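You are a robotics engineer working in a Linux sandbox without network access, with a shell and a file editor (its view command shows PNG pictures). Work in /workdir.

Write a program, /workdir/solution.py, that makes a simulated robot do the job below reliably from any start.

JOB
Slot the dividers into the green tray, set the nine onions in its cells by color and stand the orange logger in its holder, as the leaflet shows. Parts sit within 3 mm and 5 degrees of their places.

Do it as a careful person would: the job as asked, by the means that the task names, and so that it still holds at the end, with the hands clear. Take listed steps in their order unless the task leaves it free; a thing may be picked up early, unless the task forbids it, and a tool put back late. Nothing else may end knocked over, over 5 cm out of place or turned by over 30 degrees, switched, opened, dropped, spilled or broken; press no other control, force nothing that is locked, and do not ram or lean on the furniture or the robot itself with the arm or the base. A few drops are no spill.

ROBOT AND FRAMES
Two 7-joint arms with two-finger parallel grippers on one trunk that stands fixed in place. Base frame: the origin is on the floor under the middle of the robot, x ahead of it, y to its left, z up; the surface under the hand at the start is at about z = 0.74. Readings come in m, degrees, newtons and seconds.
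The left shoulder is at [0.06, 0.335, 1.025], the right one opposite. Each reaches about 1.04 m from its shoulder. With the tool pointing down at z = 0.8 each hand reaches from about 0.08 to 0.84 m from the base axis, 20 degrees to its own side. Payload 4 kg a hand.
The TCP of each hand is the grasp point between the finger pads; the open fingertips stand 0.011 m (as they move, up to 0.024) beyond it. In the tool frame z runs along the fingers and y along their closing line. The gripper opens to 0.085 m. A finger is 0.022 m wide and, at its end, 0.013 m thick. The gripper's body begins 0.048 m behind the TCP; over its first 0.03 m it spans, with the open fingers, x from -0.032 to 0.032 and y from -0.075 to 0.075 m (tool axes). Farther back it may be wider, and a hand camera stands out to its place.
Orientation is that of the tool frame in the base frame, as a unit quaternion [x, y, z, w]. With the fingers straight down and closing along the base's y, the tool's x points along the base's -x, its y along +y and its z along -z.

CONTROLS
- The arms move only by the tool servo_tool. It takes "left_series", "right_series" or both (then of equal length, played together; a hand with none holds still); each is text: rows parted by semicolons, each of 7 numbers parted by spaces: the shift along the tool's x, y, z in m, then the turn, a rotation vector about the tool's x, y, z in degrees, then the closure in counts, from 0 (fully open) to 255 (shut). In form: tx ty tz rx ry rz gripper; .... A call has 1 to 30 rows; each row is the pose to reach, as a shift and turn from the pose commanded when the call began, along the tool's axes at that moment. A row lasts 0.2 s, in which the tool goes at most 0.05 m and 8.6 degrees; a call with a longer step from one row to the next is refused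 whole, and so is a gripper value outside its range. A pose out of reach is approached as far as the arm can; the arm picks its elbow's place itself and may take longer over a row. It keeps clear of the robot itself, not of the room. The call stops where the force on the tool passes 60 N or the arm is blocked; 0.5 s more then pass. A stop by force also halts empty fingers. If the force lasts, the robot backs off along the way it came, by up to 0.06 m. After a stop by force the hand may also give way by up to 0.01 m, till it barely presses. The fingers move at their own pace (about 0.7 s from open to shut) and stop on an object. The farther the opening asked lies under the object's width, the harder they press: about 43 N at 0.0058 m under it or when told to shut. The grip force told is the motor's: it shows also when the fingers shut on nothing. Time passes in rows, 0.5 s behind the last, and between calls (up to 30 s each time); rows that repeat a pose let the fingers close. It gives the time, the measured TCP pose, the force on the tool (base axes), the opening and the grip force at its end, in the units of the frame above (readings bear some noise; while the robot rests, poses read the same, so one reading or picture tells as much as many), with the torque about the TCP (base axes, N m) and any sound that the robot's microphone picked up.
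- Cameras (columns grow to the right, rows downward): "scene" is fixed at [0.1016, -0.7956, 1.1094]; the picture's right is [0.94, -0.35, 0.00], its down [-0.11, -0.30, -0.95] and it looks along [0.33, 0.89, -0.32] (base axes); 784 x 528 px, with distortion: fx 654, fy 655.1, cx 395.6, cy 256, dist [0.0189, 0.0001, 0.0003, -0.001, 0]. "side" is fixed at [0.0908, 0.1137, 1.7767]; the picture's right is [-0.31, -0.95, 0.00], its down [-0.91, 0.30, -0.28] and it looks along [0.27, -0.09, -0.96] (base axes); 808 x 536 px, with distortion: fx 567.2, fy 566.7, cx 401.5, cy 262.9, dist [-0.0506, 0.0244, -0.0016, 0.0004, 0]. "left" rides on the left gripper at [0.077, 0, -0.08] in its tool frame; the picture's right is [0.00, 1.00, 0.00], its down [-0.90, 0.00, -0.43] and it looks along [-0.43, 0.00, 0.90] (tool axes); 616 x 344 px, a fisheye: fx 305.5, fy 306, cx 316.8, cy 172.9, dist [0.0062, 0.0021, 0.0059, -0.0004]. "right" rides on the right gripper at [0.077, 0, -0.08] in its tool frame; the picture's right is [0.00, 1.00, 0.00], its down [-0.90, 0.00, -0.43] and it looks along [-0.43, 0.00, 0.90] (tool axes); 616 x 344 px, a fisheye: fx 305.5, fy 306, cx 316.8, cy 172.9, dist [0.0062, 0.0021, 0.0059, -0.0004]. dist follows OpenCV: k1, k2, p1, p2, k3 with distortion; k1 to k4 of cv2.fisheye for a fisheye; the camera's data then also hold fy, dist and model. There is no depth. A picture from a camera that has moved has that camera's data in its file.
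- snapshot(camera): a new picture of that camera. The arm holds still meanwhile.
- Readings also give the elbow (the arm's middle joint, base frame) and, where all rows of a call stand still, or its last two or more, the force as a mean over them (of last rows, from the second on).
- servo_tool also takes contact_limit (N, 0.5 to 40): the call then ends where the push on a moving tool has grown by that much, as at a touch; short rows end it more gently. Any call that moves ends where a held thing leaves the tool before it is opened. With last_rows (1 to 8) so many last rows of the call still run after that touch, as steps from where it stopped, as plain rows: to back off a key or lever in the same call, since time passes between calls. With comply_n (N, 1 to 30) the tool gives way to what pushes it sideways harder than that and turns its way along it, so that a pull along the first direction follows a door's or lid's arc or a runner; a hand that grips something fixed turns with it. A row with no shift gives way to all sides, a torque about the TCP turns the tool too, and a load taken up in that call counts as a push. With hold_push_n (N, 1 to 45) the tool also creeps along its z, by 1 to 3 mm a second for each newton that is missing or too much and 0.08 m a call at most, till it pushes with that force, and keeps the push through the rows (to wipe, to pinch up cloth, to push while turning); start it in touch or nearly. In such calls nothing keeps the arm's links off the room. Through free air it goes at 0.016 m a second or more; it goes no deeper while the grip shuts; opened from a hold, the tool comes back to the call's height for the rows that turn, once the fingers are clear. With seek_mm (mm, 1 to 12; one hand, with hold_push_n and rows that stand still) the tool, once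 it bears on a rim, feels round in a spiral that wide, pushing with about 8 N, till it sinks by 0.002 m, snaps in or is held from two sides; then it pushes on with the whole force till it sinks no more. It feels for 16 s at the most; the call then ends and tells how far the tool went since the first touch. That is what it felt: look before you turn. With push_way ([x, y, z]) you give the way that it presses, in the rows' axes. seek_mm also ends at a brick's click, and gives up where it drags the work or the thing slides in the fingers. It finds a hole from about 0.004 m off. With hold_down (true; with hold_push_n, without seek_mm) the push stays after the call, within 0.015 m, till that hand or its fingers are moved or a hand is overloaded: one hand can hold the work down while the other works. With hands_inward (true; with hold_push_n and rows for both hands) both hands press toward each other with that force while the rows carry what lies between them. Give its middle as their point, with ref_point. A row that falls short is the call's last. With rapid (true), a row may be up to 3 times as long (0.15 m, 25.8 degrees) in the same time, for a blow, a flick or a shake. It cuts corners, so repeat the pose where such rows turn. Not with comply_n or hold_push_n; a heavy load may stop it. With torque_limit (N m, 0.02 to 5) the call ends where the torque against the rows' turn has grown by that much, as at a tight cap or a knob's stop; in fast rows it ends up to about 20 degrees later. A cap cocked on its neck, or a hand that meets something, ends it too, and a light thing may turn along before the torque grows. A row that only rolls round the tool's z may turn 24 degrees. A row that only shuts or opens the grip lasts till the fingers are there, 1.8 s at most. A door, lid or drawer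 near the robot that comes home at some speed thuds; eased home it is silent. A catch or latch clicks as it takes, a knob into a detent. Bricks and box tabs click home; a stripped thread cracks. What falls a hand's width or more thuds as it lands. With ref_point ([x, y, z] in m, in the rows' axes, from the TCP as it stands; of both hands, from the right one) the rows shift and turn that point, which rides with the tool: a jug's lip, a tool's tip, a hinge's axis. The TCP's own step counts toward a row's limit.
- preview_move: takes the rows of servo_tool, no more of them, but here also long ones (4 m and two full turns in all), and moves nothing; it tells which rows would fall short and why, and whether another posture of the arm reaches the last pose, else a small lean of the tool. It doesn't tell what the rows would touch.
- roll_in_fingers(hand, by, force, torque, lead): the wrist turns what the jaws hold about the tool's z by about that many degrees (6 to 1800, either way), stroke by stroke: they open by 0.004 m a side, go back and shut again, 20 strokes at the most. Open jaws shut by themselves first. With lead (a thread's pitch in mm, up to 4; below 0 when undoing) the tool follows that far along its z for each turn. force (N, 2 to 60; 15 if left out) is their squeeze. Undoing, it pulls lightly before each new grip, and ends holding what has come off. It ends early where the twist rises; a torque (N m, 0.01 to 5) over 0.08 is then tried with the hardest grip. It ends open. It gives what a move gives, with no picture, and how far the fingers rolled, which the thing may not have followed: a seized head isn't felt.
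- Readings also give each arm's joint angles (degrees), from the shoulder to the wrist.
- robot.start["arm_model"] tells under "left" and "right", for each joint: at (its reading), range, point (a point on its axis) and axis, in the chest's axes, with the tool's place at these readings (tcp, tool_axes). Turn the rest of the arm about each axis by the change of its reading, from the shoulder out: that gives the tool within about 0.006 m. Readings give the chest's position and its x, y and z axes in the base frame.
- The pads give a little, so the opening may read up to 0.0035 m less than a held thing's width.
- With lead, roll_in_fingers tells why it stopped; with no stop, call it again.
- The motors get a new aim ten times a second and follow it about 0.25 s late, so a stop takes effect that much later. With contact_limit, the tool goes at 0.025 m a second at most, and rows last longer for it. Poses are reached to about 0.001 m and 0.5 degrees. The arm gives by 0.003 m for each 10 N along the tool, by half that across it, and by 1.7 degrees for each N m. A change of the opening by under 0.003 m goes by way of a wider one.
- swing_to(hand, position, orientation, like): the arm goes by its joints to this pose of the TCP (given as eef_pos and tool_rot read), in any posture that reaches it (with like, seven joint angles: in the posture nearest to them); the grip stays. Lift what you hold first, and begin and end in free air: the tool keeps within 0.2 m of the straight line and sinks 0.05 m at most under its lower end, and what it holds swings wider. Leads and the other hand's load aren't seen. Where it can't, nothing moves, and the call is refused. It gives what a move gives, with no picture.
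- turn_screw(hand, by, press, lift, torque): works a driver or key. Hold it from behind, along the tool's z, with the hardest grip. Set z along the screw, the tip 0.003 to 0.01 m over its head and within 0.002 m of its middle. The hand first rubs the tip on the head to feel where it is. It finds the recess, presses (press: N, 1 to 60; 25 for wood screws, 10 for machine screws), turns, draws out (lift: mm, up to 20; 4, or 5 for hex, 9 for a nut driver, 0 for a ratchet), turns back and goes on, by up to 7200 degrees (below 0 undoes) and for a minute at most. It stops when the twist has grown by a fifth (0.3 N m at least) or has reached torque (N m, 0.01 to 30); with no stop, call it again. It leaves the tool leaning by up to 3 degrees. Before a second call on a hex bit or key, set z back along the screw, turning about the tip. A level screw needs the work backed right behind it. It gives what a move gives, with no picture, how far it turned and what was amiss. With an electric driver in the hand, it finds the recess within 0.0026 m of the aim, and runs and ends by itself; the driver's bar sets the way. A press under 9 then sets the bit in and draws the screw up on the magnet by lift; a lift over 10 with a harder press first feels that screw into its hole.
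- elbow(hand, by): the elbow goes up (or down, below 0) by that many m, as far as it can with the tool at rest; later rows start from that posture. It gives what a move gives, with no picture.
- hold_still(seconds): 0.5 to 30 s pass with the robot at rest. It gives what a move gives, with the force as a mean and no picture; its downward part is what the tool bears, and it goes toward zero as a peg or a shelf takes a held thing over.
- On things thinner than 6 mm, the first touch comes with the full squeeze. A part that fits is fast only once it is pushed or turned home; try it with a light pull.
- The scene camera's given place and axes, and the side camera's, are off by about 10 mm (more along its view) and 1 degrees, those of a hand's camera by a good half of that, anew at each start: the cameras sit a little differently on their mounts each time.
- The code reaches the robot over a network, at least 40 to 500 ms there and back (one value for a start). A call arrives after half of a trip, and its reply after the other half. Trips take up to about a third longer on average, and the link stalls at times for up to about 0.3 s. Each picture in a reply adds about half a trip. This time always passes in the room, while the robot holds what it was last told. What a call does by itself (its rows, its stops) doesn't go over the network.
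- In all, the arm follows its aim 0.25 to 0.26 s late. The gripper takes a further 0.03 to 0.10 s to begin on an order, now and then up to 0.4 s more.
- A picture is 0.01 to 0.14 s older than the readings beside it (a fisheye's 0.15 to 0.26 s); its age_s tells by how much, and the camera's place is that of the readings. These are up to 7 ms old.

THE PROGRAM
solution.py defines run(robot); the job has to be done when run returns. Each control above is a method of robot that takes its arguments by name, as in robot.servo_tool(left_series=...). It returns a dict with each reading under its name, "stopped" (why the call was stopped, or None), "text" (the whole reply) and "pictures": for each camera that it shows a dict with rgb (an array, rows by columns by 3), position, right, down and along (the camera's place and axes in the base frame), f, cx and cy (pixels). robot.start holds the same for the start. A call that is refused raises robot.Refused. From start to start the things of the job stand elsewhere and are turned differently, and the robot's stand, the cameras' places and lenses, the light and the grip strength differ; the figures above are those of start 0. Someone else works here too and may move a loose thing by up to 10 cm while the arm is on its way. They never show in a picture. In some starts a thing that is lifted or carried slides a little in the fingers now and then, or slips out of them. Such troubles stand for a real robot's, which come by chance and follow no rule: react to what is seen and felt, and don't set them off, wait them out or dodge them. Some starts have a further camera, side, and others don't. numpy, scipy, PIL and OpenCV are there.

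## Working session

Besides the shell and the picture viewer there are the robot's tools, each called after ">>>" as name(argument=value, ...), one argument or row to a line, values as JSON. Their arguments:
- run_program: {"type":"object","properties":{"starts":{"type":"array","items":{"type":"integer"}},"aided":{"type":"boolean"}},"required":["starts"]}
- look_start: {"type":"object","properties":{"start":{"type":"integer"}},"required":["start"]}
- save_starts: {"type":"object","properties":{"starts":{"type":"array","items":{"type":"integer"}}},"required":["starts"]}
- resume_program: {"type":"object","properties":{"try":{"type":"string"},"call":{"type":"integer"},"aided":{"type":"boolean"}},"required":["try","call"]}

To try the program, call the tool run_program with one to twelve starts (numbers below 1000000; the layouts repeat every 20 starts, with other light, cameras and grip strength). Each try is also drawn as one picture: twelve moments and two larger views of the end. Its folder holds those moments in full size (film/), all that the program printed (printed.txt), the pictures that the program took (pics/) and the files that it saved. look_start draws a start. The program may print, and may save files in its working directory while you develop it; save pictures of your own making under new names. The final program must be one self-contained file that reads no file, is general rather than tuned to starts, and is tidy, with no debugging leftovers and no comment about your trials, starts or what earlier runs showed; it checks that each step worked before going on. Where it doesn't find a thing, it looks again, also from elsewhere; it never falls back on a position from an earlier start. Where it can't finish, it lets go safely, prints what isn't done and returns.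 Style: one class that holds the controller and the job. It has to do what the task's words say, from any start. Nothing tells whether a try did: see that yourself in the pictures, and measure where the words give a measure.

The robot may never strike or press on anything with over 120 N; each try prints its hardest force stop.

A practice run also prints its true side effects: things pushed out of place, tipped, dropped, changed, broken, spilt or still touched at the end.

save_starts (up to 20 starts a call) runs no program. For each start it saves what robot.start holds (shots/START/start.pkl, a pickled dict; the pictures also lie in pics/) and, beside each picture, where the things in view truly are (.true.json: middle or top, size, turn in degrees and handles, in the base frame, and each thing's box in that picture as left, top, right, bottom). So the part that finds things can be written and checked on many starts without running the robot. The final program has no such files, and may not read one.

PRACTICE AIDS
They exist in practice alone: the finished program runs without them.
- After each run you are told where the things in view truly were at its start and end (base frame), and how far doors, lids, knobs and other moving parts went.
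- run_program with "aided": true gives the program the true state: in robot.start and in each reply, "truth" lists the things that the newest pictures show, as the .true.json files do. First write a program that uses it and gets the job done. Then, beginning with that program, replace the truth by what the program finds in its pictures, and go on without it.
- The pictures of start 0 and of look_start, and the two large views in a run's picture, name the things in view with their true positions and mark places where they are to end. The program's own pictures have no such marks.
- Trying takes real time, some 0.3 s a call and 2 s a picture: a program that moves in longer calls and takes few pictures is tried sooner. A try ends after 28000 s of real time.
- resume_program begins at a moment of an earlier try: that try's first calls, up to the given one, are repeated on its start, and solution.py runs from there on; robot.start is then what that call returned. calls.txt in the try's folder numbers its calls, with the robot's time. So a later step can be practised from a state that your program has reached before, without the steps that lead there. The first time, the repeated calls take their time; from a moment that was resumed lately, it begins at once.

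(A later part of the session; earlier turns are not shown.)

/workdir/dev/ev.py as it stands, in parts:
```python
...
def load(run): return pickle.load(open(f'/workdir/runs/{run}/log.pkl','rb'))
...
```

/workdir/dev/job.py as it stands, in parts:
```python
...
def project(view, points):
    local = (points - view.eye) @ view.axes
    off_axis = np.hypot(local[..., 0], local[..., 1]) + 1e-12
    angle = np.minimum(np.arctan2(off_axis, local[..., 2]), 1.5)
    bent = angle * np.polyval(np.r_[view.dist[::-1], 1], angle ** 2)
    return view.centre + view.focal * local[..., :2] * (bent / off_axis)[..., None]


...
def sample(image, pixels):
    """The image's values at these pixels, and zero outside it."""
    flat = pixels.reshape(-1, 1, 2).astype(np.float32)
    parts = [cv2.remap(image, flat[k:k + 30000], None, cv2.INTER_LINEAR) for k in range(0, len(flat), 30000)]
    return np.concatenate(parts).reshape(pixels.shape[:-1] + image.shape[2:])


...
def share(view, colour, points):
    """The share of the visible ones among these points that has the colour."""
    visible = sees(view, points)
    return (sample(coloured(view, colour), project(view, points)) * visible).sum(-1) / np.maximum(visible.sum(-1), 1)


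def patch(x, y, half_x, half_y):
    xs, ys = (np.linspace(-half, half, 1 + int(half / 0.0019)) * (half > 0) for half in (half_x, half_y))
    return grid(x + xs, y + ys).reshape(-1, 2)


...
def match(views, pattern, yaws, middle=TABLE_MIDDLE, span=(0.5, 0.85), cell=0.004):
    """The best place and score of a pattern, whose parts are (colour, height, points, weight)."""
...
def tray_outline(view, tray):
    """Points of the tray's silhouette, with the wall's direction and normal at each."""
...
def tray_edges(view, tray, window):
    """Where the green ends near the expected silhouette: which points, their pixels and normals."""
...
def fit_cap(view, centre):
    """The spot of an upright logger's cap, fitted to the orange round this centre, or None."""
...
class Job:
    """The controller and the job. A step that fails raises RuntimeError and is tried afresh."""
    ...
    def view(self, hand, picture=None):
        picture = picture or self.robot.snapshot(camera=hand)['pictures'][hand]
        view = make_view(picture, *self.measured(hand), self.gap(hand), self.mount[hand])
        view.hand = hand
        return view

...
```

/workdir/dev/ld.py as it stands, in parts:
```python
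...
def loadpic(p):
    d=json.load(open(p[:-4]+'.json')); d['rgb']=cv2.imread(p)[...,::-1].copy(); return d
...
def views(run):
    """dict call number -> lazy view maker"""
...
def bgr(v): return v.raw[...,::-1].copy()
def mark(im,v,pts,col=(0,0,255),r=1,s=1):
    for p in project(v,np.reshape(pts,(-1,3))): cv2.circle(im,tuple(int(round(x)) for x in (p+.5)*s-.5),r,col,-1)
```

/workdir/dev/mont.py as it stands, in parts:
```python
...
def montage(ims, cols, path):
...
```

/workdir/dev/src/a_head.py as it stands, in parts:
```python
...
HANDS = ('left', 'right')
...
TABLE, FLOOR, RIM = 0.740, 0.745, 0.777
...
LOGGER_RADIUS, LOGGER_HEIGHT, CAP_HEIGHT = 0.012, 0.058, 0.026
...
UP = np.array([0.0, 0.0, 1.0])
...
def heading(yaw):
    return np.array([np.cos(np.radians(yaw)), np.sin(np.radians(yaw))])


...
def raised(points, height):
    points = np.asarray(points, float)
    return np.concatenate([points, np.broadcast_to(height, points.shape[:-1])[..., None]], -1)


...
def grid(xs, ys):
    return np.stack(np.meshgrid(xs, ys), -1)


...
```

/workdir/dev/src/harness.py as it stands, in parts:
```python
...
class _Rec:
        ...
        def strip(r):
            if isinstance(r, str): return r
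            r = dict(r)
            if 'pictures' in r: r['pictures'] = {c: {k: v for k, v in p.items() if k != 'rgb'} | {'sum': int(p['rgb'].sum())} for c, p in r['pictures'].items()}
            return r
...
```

```bash
cd /workdir/runs; head -75 017_start104/trace.txt | grep -v -E "^ *#[0-9]+ [lr] " | cut -c1-230 | head -36; ls 017_start104/pics | head -30 | tr '\n' ' '
```

```text
> find_things([view, view])
  > park()
  #4 snap right
  #6 snap right
  #8 snap right
  > park()
  #11 snap left
  #13 snap left
  #15 snap left
    = fit_leaflet([view, view, view, view, view, view, view, view], [  0.616   0.054 -94.   ]) -> [  0.6276   0.046  -91.6314]
  = search_leaflet([view, view, view, view, view, view, view, view]) -> [  0.6276   0.046  -91.6314]
  = search_tray([view, view, view, view, view, view, view, view]) -> [  0.384   0.106 172.   ]
  > calibrate(right)
    > park()
    #19 snap right
    #21 snap right
    #23 snap right
    #25 snap right
    = fit_tray([view, view, view, view], [  0.384   0.106 172.   ], [-0.0004 -0.0354 -0.1057  0.      0.      0.    ]) -> None
    = search_tray([view, view]) -> None
    > park()
    #28 snap left
    = search_tray([view]) -> [  0.384   0.106 172.   ]
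    > park()
    #32 snap right
    #34 snap right
    #36 snap right
    #38 snap right
    = fit_tray([view, view, view, view], [  0.384   0.106 172.   ], [-0.0004 -0.0354 -0.1057  0.      0.      0.    ]) -> None
    = search_tray([view, view]) -> None
    > park()
    #41 snap left
    = search_tray([view]) -> [  0.384   0.106 172.   ]
    > park()
    #45 snap right
    #47 snap right
000_left.json 000_left.png 000_right.json 000_right.png 000_scene.json 000_scene.png 000_side.json 000_side.png 005_right.json 005_right.png 008_right.json 008_right.png 010_right.json 010_right.png 014_left.json 014_left.png 017_left.json 017_left.png 019_left.json 019_left.png 025_right.json 025_right.png 027_right.json 027_right.png 030_right.json 030_right.png 032_right.json 032_right.png 036_left.json 036_left.png 
```

```bash
cd /workdir/runs; for r in 103 106 112; do echo == $r; grep -n -E "### topple|< take|> take|logger\(view.*-> <|^! " 017_start$r/trace.txt | sed -n '/topple/,$p' | sed -E 's/^[0-9]+: *//' | cut -c1-100 | sed -E 's/([0-9]\.[0-9]{2})[0-9]+/\1/g' | awk '{c[$0]++; if(c[$0]==1) o[++n]=$0} END{for(i=1;i<=n;i++) print c[o[i]], o[i]}' | head -24; done
```

```text
== 103
3 ### topple
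9 > take(<logger 0.52 0.22 z0.74 r0.01>, <logger 0.43 -0.00 z0.74 r0.01>)
9 = find_upright_logger(view, level) -> <logger 0.52 0.22 z0.74 r0.01>
1 = find_fallen_logger(view) -> <logger 0.53 0.22 z0.74 r0.01 lying205>
1 > take(<logger 0.53 0.22 z0.74 r0.01 lying205>, <logger 0.43 -0.00 z0.74 r0.01>)
1 < take {cost=0.72 pick={cost=0.0 hand=left pose=[  0.52   0.22   0.80  170.       0.    ] thi
1 > take(<logger 0.52 0.22 z0.74 r0.01>, <logger 0.43 0.00 z0.74 r0.01>)
1 = find_fallen_logger(view) -> <logger 0.44 -0.26 z0.74 r0.01 lying170>
1 > take(<logger 0.44 -0.26 z0.74 r0.01 lying170>, <logger 0.43 0.00 z0.74 r0.01>)
1 = find_fallen_logger(view) -> <logger 0.44 -0.26 z0.74 r0.01 lying180>
1 < take {cost=98.73 pick={cost=7.97 hand=left pose=[  0.43  -0.26   0.76 360.      20.    ] 
1 > take(<logger 0.33 -0.17 z0.74 r0.01>, <logger 0.43 0.00 z0.74 r0.01>)
1 = find_upright_logger(view, level) -> <logger 0.33 -0.17 z0.74 r0.01>
1 < take {cost=0.72 pick={cost=0.0 hand=left pose=[  0.33  -0.17   0.80  120.       0.    ] thi
2 = find_upright_logger(view, level) -> <logger 0.43 -0.00 z0.74 r0.01>
1 > take(<logger 0.43 -0.00 z0.74 r0.01>, <logger 0.43 0.00 z0.74 r0.01>)
1 < take {cost=14.08 pick={cost=0.72 hand=left pose=[  0.43  -0.00   0.80  130.       0.    ]
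1 = find_fallen_logger(view) -> <logger 0.56 -0.10 z0.74 r0.01 lying55>
1 > take(<logger 0.56 -0.10 z0.74 r0.01 lying55>, <logger 0.43 -0.00 z0.74 r0.01>)
1 = find_fallen_logger(view) -> <logger 0.56 -0.10 z0.74 r0.01 lying60>
1 < take {cost=100.08 pick={cost=9.38 hand=left pose=[  0.57  -0.10   0.76 240.      20.    
1 > take(<logger 0.33 -0.20 z0.74 r0.01>, <logger 0.43 -0.00 z0.74 r0.01>)
1 = find_upright_logger(view, level) -> <logger 0.33 -0.20 z0.74 r0.01>
1 < take {cost=0.72 pick={cost=0.0 hand=left pose=[  0.33   -0.20   0.80  120.       0.    ] thi
== 106
3 ### topple
967 > take(<logger 0.55 0.27 z0.74 r0.01>, <logger 0.46 0.05 z0.74 r0.01>)
967 = find_upright_logger(view, level) -> <logger 0.55 0.27 z0.74 r0.01>
1 = find_fallen_logger(view) -> <logger 0.55 0.27 z0.74 r0.01 lying180>
1 > take(<logger 0.55 0.27 z0.74 r0.01 lying180>, <logger 0.46 0.05 z0.74 r0.01>)
2 = find_fallen_logger(view) -> <logger 0.55 0.27 z0.74 r0.01 lying190>
2 > take(<logger 0.55 0.27 z0.74 r0.01 lying190>, <logger 0.46 0.05 z0.74 r0.01>)
1 < take {cost=0.72 pick={cost=0.0 hand=left pose=[  0.55   0.27   0.80  170.       0.    ] thi
1 = find_fallen_logger(view) -> <logger 0.58 0.15 z0.74 r0.01 lying10>
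1 > take(<logger 0.55 0.27 z0.74 r0.01>, <logger 0.46 0.06 z0.74 r0.01>)
2 = find_fallen_logger(view) -> <logger 0.58 0.15 z0.74 r0.01 lying20>
1 > take(<logger 0.58 0.15 z0.74 r0.01 lying20>, <logger 0.46 0.06 z0.74 r0.01>)
1 < take {cost=134.28 pick={cost=1.14 hand=left pose=[  0.58   0.15   0.77  200.       0.    
1 > take(<logger 0.34 -0.15 z0.74 r0.01 lying40>, <logger 0.46 0.06 z0.74 r0.01>)
2 = find_fallen_logger(view) -> <logger 0.34 -0.15 z0.74 r0.01 lying215>
1 > take(<logger 0.34 -0.15 z0.74 r0.01 lying215>, <logger 0.46 0.06 z0.74 r0.01>)
1 < take {cost=97.33 pick={cost=6.55 hand=left pose=[  0.34  -0.16     0.76 395.      20.    ]
1 > take(<logger 0.46 -0.06 z0.74 r0.01>, <logger 0.46 0.06 z0.74 r0.01>)
1 = find_upright_logger(view, level) -> <logger 0.46 -0.06 z0.74 r0.01>
1 < take {cost=0.72 pick={cost=0.0 hand=left pose=[  0.46  -0.06   0.80  140.       0.    ] thi
5 = find_upright_logger(view, level) -> <logger 0.46 0.06 z0.74 r0.01>
2 > take(<logger 0.46 0.06 z0.74 r0.01>, <logger 0.46 0.06 z0.74 r0.01>)
1 < take {cost=14.29 pick={cost=0.72 hand=left pose=[  0.46   0.06     0.80  130.       0.    ]
2 = find_fallen_logger(view) -> <logger 0.57 0.06 z0.74 r0.01 lying65>
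== 112
3 ### topple
287 > take(<logger 0.65 0.16 z0.74 r0.01>, <logger 0.54 -0.08 z0.74 r0.01>)
286 = find_upright_logger(view, level) -> <logger 0.65 0.16 z0.74 r0.01>
238 = find_upright_logger(view, level) -> <logger 0.64 0.16 z0.74 r0.01>
238 > take(<logger 0.64 0.16 z0.74 r0.01>, <logger 0.54 -0.08 z0.74 r0.01>)
1 < take {cost=0.86 pick={cost=0.13 hand=left pose=[  0.64   0.16   0.80  220.       0.    ] 
2 = find_fallen_logger(view) -> <logger 0.64 -0.00 z0.74 r0.01 lying90>
1 > take(<logger 0.64 -0.00 z0.74 r0.01 lying90>, <logger 0.54 -0.08 z0.74 r0.01>)
1 < take {cost=101.33 pick={cost=10.74 hand=left pose=[  0.64   -0.00   0.76 270.      20.   
1 > take(<logger 0.40 -0.22 z0.74 r0.01>, <logger 0.54 -0.08 z0.74 r0.01>)
1 = find_upright_logger(view, level) -> <logger 0.40 -0.22 z0.74 r0.01>
1 < take {cost=0.72 pick={cost=0.0 hand=left pose=[  0.40  -0.22   0.80  120.       0.    ] thi
5 = find_upright_logger(view, level) -> <logger 0.54 -0.08 z0.74 r0.01>
2 > take(<logger 0.54 -0.08 z0.74 r0.01>, <logger 0.54 -0.08 z0.74 r0.01>)
1 < take {cost=13.94 pick={cost=0.72 hand=left pose=[  0.54  -0.08   0.80  130.       0.    ]
1 = find_fallen_logger(view) -> <logger 0.67 0.19 z0.74 r0.01 lying45>
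1 > take(<logger 0.67 0.19 z0.74 r0.01 lying45>, <logger 0.54 -0.08 z0.74 r0.01>)
1 = find_fallen_logger(view) -> <logger 0.67 0.19 z0.74 r0.01 lying40>
1 < take {cost=136.73 pick={cost=3.59 hand=left pose=[  0.67   0.19    0.77  220.       0.    ]
1 > take(<logger 0.37 -0.19 z0.74 r0.01 lying40>, <logger 0.54 -0.08 z0.74 r0.01>)
1 = find_fallen_logger(view) -> <logger 0.37 -0.19 z0.74 r0.01 lying220>
1 < take {cost=97.83 pick={cost=6.49 hand=left pose=[  0.36  -0.19    0.76 400.      20.    ]
2 > take(<logger 0.64 0.25 z0.74 r0.01>, <logger 0.54 -0.08 z0.74 r0.01>)
1 = find_upright_logger(view, level) -> <logger 0.64 0.25 z0.74 r0.01>
```

```bash
cd /workdir/dev; n=$(grep -n "### topple" ../runs/017_start106/trace.txt | head -1 | cut -d: -f1); sed -n "$((n+1)),$((n+24))p" ../runs/017_start106/trace.txt | cut -c1-170 | grep -v find_onions; cat mont.py; python3 - <<'E'
from ld import *
out,get=views('017_start104')
ims=[]
for n in (19,21,23,25):
    v=get(n); im=bgr(v); tray=np.array([0.384,0.106,172.]); mark(im,v,tray_outline(v,tray)[0]); idx,found,_,_=tray_edges(v,tray,22)
    for p in found: cv2.circle(im,tuple(np.round(p).astype(int).tolist()),1,(255,0,0),-1)
    ims.append(im); print(n,v.tcp,np.bincount(idx//40,minlength=4))
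cv2.imwrite('../view/a.png',np.vstack([np.hstack(ims[:2]),np.hstack(ims[2:])]))
E
```

```text
> take(<logger 0.5523 0.2776 z0.740 r0.0120>, <logger 0.4627 0.0588 z0.745 r0.0120>)
  #343 l t743 [0.3492, 0.5638, 0.96] F [0.07, 0.19, 0.01] M [0.0, -0.01, -0.02] gap 0.0846 J [-30  14  11 107  -3  59   5] 
  > park()
    #344 r t746 [0.3507, -0.182, 0.9387] F [-0.4, 0.0, -0.1] M [0.01, 0.02, 0.01] gap 0.05 J [ 47  10  24 118  -5  53 -21] 
    #345 r t749 [0.3527, -0.5629, 0.9588] F [0.2, -0.3, 0.2] M [0.01, 0.01, -0.01] gap 0.05 J [ -2  18  47 108 -15  61  17] 
  #346 l t752 [0.5214, 0.2817, 0.8785] F [0.2, 0.2, 0.1] M [0.02, 0.03, 0.02] gap 0.0846 J [ 1 32 -6 97  4 52  1] 
  #347 snap left
  = find_upright_logger(view, level) -> None
  = find_fallen_logger(view) -> None
#348 l t755 [0.507, 0.2844, 0.9696] F [1.6, -0.4, 0.4] M [-0.03, 0.03, -0.01] gap 0.0846 J [ 1 23 -6 92  3 65 -1] 
#349 snap left
= find_upright_logger(view, level) -> <logger 0.5517 0.2767 z0.740 r0.0120>
> take(<logger 0.5517 0.2767 z0.740 r0.0120>, <logger 0.4627 0.0588 z0.745 r0.0120>)
  #350 l t757 [0.5071, 0.2844, 0.9698] F [0.2, 0.16, 0.06] M [0.01, 0.02, -0.01] gap 0.0846 J [ 1 23 -6 92  3 65 -1] 
  #351 l t759 [0.5224, 0.2807, 0.8793] F [1.1, -0.3, -0.4] M [0.0, -0.02, -0.01] gap 0.0846 J [ 2 32 -6 97  4 52  0] 
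  #352 snap left
  = find_upright_logger(view, level) -> None
  = find_fallen_logger(view) -> None
#353 l t762 [0.5051, 0.2834, 0.9724] F [-0.3, 0.0, -0.1] M [-0.03, 0.03, 0.01] gap 0.0846 J [ 1 23 -6 92  2 65 -1] 
#354 snap left
import cv2, numpy as np, sys
def montage(ims, cols, path):
    h=max(i.shape[0] for i in ims); w=max(i.shape[1] for i in ims)
    rows=(len(ims)+cols-1)//cols
    M=np.zeros((rows*h,cols*w,3),np.uint8)
    for k,i in enumerate(ims):
        if i.ndim==2: i=cv2.cvtColor(i,cv2.COLOR_GRAY2BGR)
        r,c=divmod(k,cols); M[r*h:r*h+i.shape[0],c*w:c*w+i.shape[1]]=i
    cv2.imwrite(path,M)
19 [0.415  0.1459 0.9114] [ 4 13  0 17]
21 [0.3426 0.1349 0.9707] [0 0 0 0]
23 [0.4321 0.0702 0.9092] [0 0 0 0]
25 [0.4114 0.1474 0.9107] [1 0 0 0]
```

View /workdir/view/a.png

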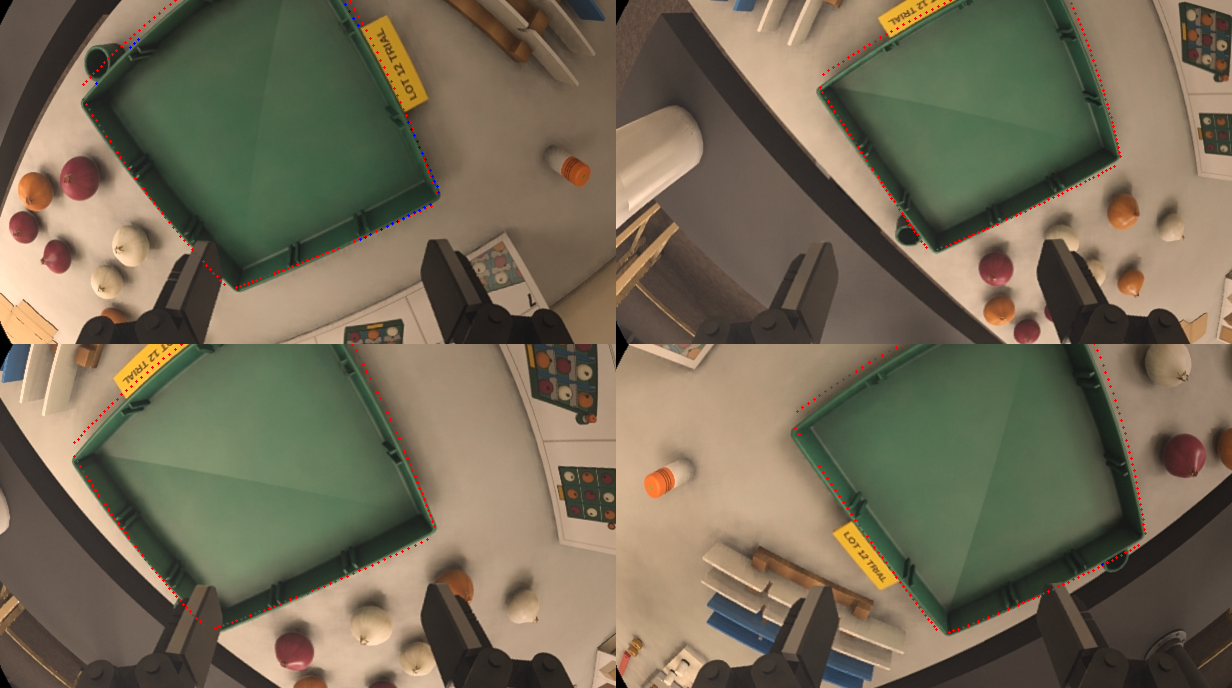

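```bash
cd /workdir/dev; python3 - <<'E'
from ld import *
out,get=views('017_start104')
for n in (19,21,23,25):
    v=get(n); print(n,'divisor',(v.raw.astype(np.float32)+1e-3)[100,300]/v.rgb[100,300],'table',np.median(sample(v.raw,project(v,raised(patch(0.56,0.1,0.02,0.05),TABLE))),0))
ims=[]
for run,xy in (('017_start106',(0.553,0.277)),('017_start112',(0.651,0.166)),('017_start103',(0.525,0.222))):
    lines=open(f'../runs/{run}/trace.txt').read().splitlines(); i=[k for k,l in enumerate(lines) if '### topple' in l][0]
    ns=[int(re.match(r'#(\d+)',l.strip())[1]) for l in lines[i:i+30] if 'snap' in l][:2]
    out,get=views(run)
    for n in ns:
        v=get(n); top=np.r_[xy,TABLE+LOGGER_HEIGHT]; c=np.round(project(v,top)).astype(int)
        im=cv2.resize(bgr(v)[max(c[1]-50,0):c[1]+50,c[0]-50:c[0]+50],None,fx=4,fy=4,interpolation=cv2.INTER_CUBIC); ims.append(im)
        print(run,n,v.tcp,c,share(v,'orange',top+raised(0.007*heading(np.arange(0,360,30)).T,0)),fit_cap(v,top-CAP_HEIGHT/2*UP), np.median(sample(v.hue,project(v,top+raised(0.007*heading(np.arange(0,360,30)).T,0)))),np.median(sample(v.saturation,project(v,top+raised(0.007*heading(np.arange(0,360,30)).T,0)))))
montage([ims[i] for i in (0,2,4,1,3,5)],3,'../view/a.png')
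E
```

```text
19 divisor [165.6741 157.4079 129.2988] table [156. 134. 110.]
21 divisor [ 94.1445 101.161   80.8993] table [152. 131. 107.]
23 divisor [107.5782 117.6103  91.4072] table [159. 137. 113.]
25 divisor [88.2374 95.3602 76.8378] table [0. 0. 0.]
017_start106 347 [0.5214 0.2817 0.8785] [318 128] 0.75 [0.5524 0.2766] 36.615845 0.58719695
017_start106 349 [0.507  0.2844 0.9696] [321  79] 1.0 [0.5517 0.2767] 37.325783 0.64044625
017_start112 342 [0.6303 0.1451 0.8837] [301 128] 0.8723958333333334 [0.6505 0.166 ] 35.439354 0.59629834
017_start112 344 [0.6128 0.153  0.9708] [282  95] 1.0 [0.6502 0.1661] 37.628464 0.70028925
017_start103 343 [0.4993 0.2282 0.88  ] [312 131] 0.75 [0.5248 0.2219] 36.146584 0.56956816
017_start103 345 [0.4827 0.2314 0.9701] [310  77] 1.0 [0.5241 0.222 ] 37.679317 0.62248343
```

View /workdir/view/a.png

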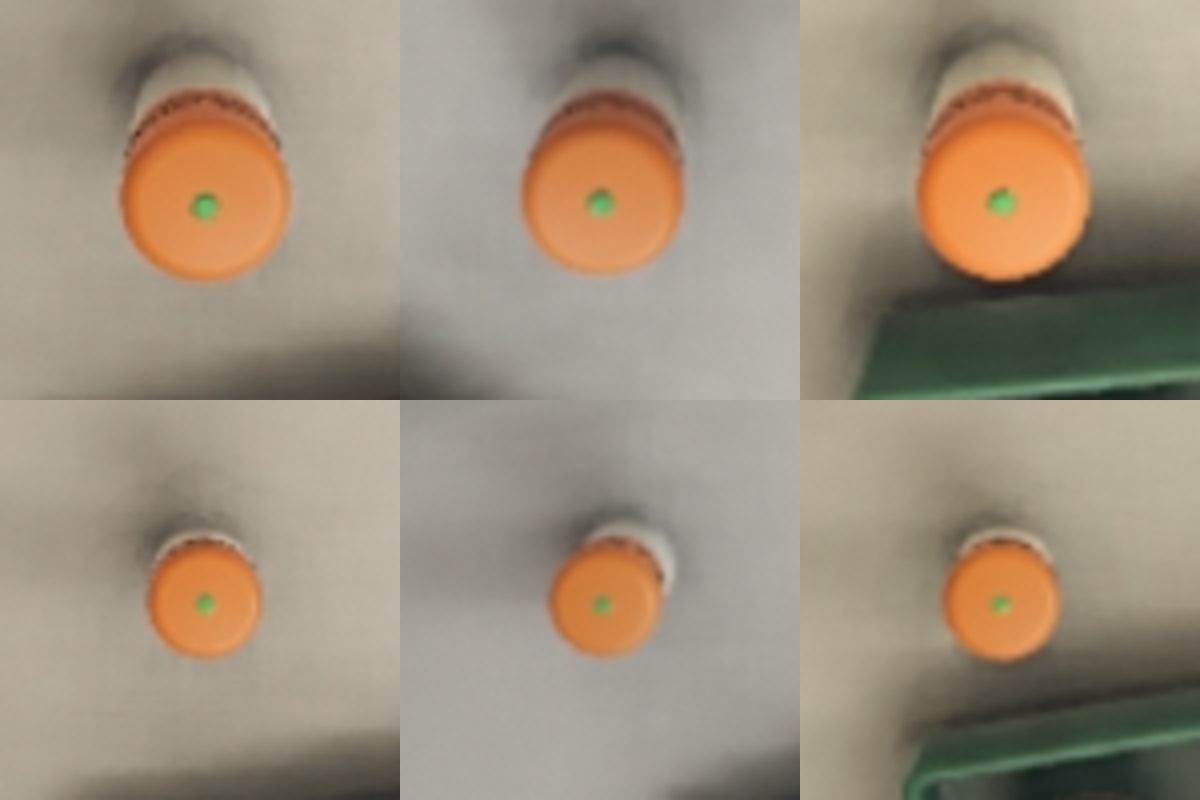

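>>> save_starts(
  starts=[120,121,122,123,124,125,126,127,128,129,130,131,132,133,134,135,136,137,138,139],
)

```text
shots/120: start.pkl, pics/000_scene.true.json, pics/000_right.true.json, pics/000_left.true.json, pics/000_side.true.json
shots/121: start.pkl, pics/000_scene.true.json, pics/000_right.true.json, pics/000_left.true.json, pics/000_side.true.json
shots/122: start.pkl, pics/000_scene.true.json, pics/000_right.true.json, pics/000_left.true.json, pics/000_side.true.json
shots/123: start.pkl, pics/000_scene.true.json, pics/000_right.true.json, pics/000_left.true.json, pics/000_side.true.json
shots/124: start.pkl, pics/000_scene.true.json, pics/000_right.true.json, pics/000_left.true.json, pics/000_side.true.json
shots/125: start.pkl, pics/000_scene.true.json, pics/000_right.true.json, pics/000_left.true.json, pics/000_side.true.json
shots/126: start.pkl, pics/000_scene.true.json, pics/000_right.true.json, pics/000_left.true.json, pics/000_side.true.json
shots/127: start.pkl, pics/000_scene.true.json, pics/000_right.true.json, pics/000_left.true.json, pics/000_side.true.json
shots/128: start.pkl, pics/000_scene.true.json, pics/000_right.true.json, pics/000_left.true.json, pics/000_side.true.json
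shots/129: start.pkl, pics/000_scene.true.json, pics/000_right.true.json, pics/000_left.true.json, pics/000_side.true.json
shots/130: start.pkl, pics/000_scene.true.json, pics/000_right.true.json, pics/000_left.true.json, pics/000_side.true.json
shots/131: start.pkl, pics/000_scene.true.json, pics/000_right.true.json, pics/000_left.true.json, pics/000_side.true.json
shots/132: start.pkl, pics/000_scene.true.json, pics/000_right.true.json, pics/000_left.true.json, pics/000_side.true.json
shots/133: start.pkl, pics/000_scene.true.json, pics/000_right.true.json, pics/000_left.true.json, pics/000_side.true.json
shots/134: start.pkl, pics/000_scene.true.json, pics/000_right.true.json, pics/000_left.true.json, pics/000_side.true.json
shots/135: start.pkl, pics/000_scene.true.json, pics/000_right.true.json, pics/000_left.true.json, pics/000_side.true.json
shots/136: start.pkl, pics/000_scene.true.json, pics/000_right.true.json, pics/000_left.true.json, pics/000_side.true.json
shots/137: start.pkl, pics/000_scene.true.json, pics/000_right.true.json, pics/000_left.true.json, pics/000_side.true.json
shots/138: start.pkl, pics/000_scene.true.json, pics/000_right.true.json, pics/000_left.true.json, pics/000_side.true.json
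shots/139: start.pkl, pics/000_scene.true.json, pics/000_right.true.json, pics/000_left.true.json, pics/000_side.true.json
```

```bash
cd /workdir/dev; cat > t29.py <<'E'
from ld import *
R=[]
for n in sorted(int(x) for x in os.listdir('../shots')):
    s=pickle.load(open(f'../shots/{n}/start.pkl','rb')); j=Job(SimpleNamespace(start=s)); row=[]
    for h in HANDS:
        p=s['pictures'][h]; v=j.view(h,p); rgb=p['rgb'].astype(np.float32)
        spots=project(v,raised(grid(np.arange(0.3,0.62,0.008),np.arange(-0.5,0.5,0.008)),TABLE)); g=sample(rgb,spots)[sample(v.usable,spots)>0.99]
        g=g[g.sum(1)>np.percentile(g.sum(1),50)]; m=np.median(g,0)
        noise=np.median(abs(rgb[...,1]-cv2.GaussianBlur(rgb[...,1],(0,0),1))[v.usable>0])
        row+= [m[1],m[0]/m[1],m[2]/m[1],noise]
    R.append([n]+row)
R=np.array(R); np.set_printoptions(precision=2)
print(np.percentile(np.r_[R[:,1:5],R[:,5:]],[0,5,25,50,75,95,100],axis=0)); print(R[np.argsort(R[:,2]/R[:,3])][[0,1,2,-4,-3,-2,-1]])
E
python3 t29.py
```

```text
[[147.05   0.97   0.88   0.54]
 [162.86   0.98   0.89   0.56]
 [181.99   1.     0.92   0.59]
 [192.22   1.02   0.94   0.63]
 [205.57   1.04   0.95   0.65]
 [217.49   1.07   0.98   0.72]
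 [232.     1.09   1.02   0.75]]
[[  1.   182.12   0.98   0.98   0.63 171.66   1.01   0.97   0.57]
 [133.   207.48   0.98   0.97   0.75 211.83   1.06   0.93   0.72]
 [138.   204.08   0.99   0.98   0.69 169.48   0.98   1.02   0.58]
 [ 12.   169.39   1.04   0.9    0.64 170.49   1.03   0.92   0.55]
 [139.   204.93   1.05   0.9    0.71 197.12   1.04   0.92   0.64]
 [120.   149.94   1.09   0.93   0.6  192.44   1.03   0.97   0.6 ]
 [ 19.   177.98   1.08   0.89   0.64 189.11   1.02   0.94   0.6 ]]
```

```bash
cd /workdir/dev; cat > t30.py <<'E'
from ld import *
import sys
np.set_printoptions(precision=2)
for run in sys.argv[1:]:
    out,get=views(run); rows={'left':[],'right':[]}
    for h in HANDS:
        p=loadpic(f'../runs/{run}/pics/000_{h}.png'); g=p['rgb'][100:250,150:450].reshape(-1,3).astype(float); m=np.median(g[g.sum(1)>np.percentile(g.sum(1),50)],0); print(run,h,'start',np.r_[m[1],m[0]/m[1],m[2]/m[1]],end=' ')
    print()
    for n in list(out)[:110:2]:
        v=get(n); rgb=v.raw.astype(np.float32)
        spots=project(v,raised(grid(np.arange(0.25,0.6,0.008),np.arange(-0.45,0.3,0.008)),TABLE)); g=sample(rgb,spots)[sample(v.usable,spots)>0.99]
        g=g[(g[:,0]>0.9*g[:,1])&(g[:,0]<1.35*g[:,1])&(g[:,2]>0.7*g[:,1])&(g[:,1]>90)]
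        if len(g)>50: m=np.median(g,0); rows[v.hand].append([m[1],m[0]/m[1],m[2]/m[1]])
    for h in HANDS: print('  ',h,len(rows[h]),*np.percentile(rows[h],[0,50,100],axis=0).T)
E
python3 t30.py 017_start101 017_start103 017_start104 017_start106 017_start111 017_start112
```

```text
017_start101 left start [195.     1.03   0.96] 017_start101 right start [192.     0.99   0.98] 
   left 27 [158.79 170.85 183.7 ] [1.   1.01 1.01] [0.94 0.96 0.97]
   right 22 [165.01 184.08 204.34] [0.99 0.99 0.99] [0.98 0.99 0.99]
017_start103 left start [198.     1.05   0.88] 017_start103 right start [198.     1.01   0.94] 
   left 43 [148.09 187.78 210.  ] [1.05 1.06 1.08] [0.84 0.87 0.89]
   right 12 [179.84 190.57 202.31] [1.   1.01 1.02] [0.94 0.95 0.95]
017_start104 left start [169.     0.98   0.93] 017_start104 right start [189.     1.16   0.84] 
   left 16 [164.94 172.35 196.18] [0.98 0.99 1.  ] [0.91 0.92 0.93]
   right 39 [129.01 152.5  200.15] [1.16 1.17 1.18] [0.82 0.83 0.84]
017_start106 left start [174.     1.06   0.9 ] 017_start106 right start [208.     1.04   0.91] 
   left 42 [146.95 191.78 216.  ] [1.04 1.05 1.06] [0.88 0.92 0.92]
   right 13 [196.13 202.96 222.56] [1.04 1.04 1.05] [0.9  0.91 0.92]
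017_start111 left start [164.     0.98   0.98] 017_start111 right start [170.     0.97   1.  ] 
   left 37 [130.4  178.54 217.97] [0.98 0.99 1.01] [0.94 0.99 0.99]
   right 18 [163.97 179.02 191.56] [0.96 0.97 0.97] [1.   1.   1.01]
017_start112 left start [155.     1.02   0.94] 017_start112 right start [200.     1.02   0.94] 
   left 36 [141.5  157.83 175.37] [1.01 1.03 1.05] [0.95 0.96 0.97]
   right 19 [155.61 184.94 204.03] [1.02 1.02 1.03] [0.94 0.95 0.95]
```

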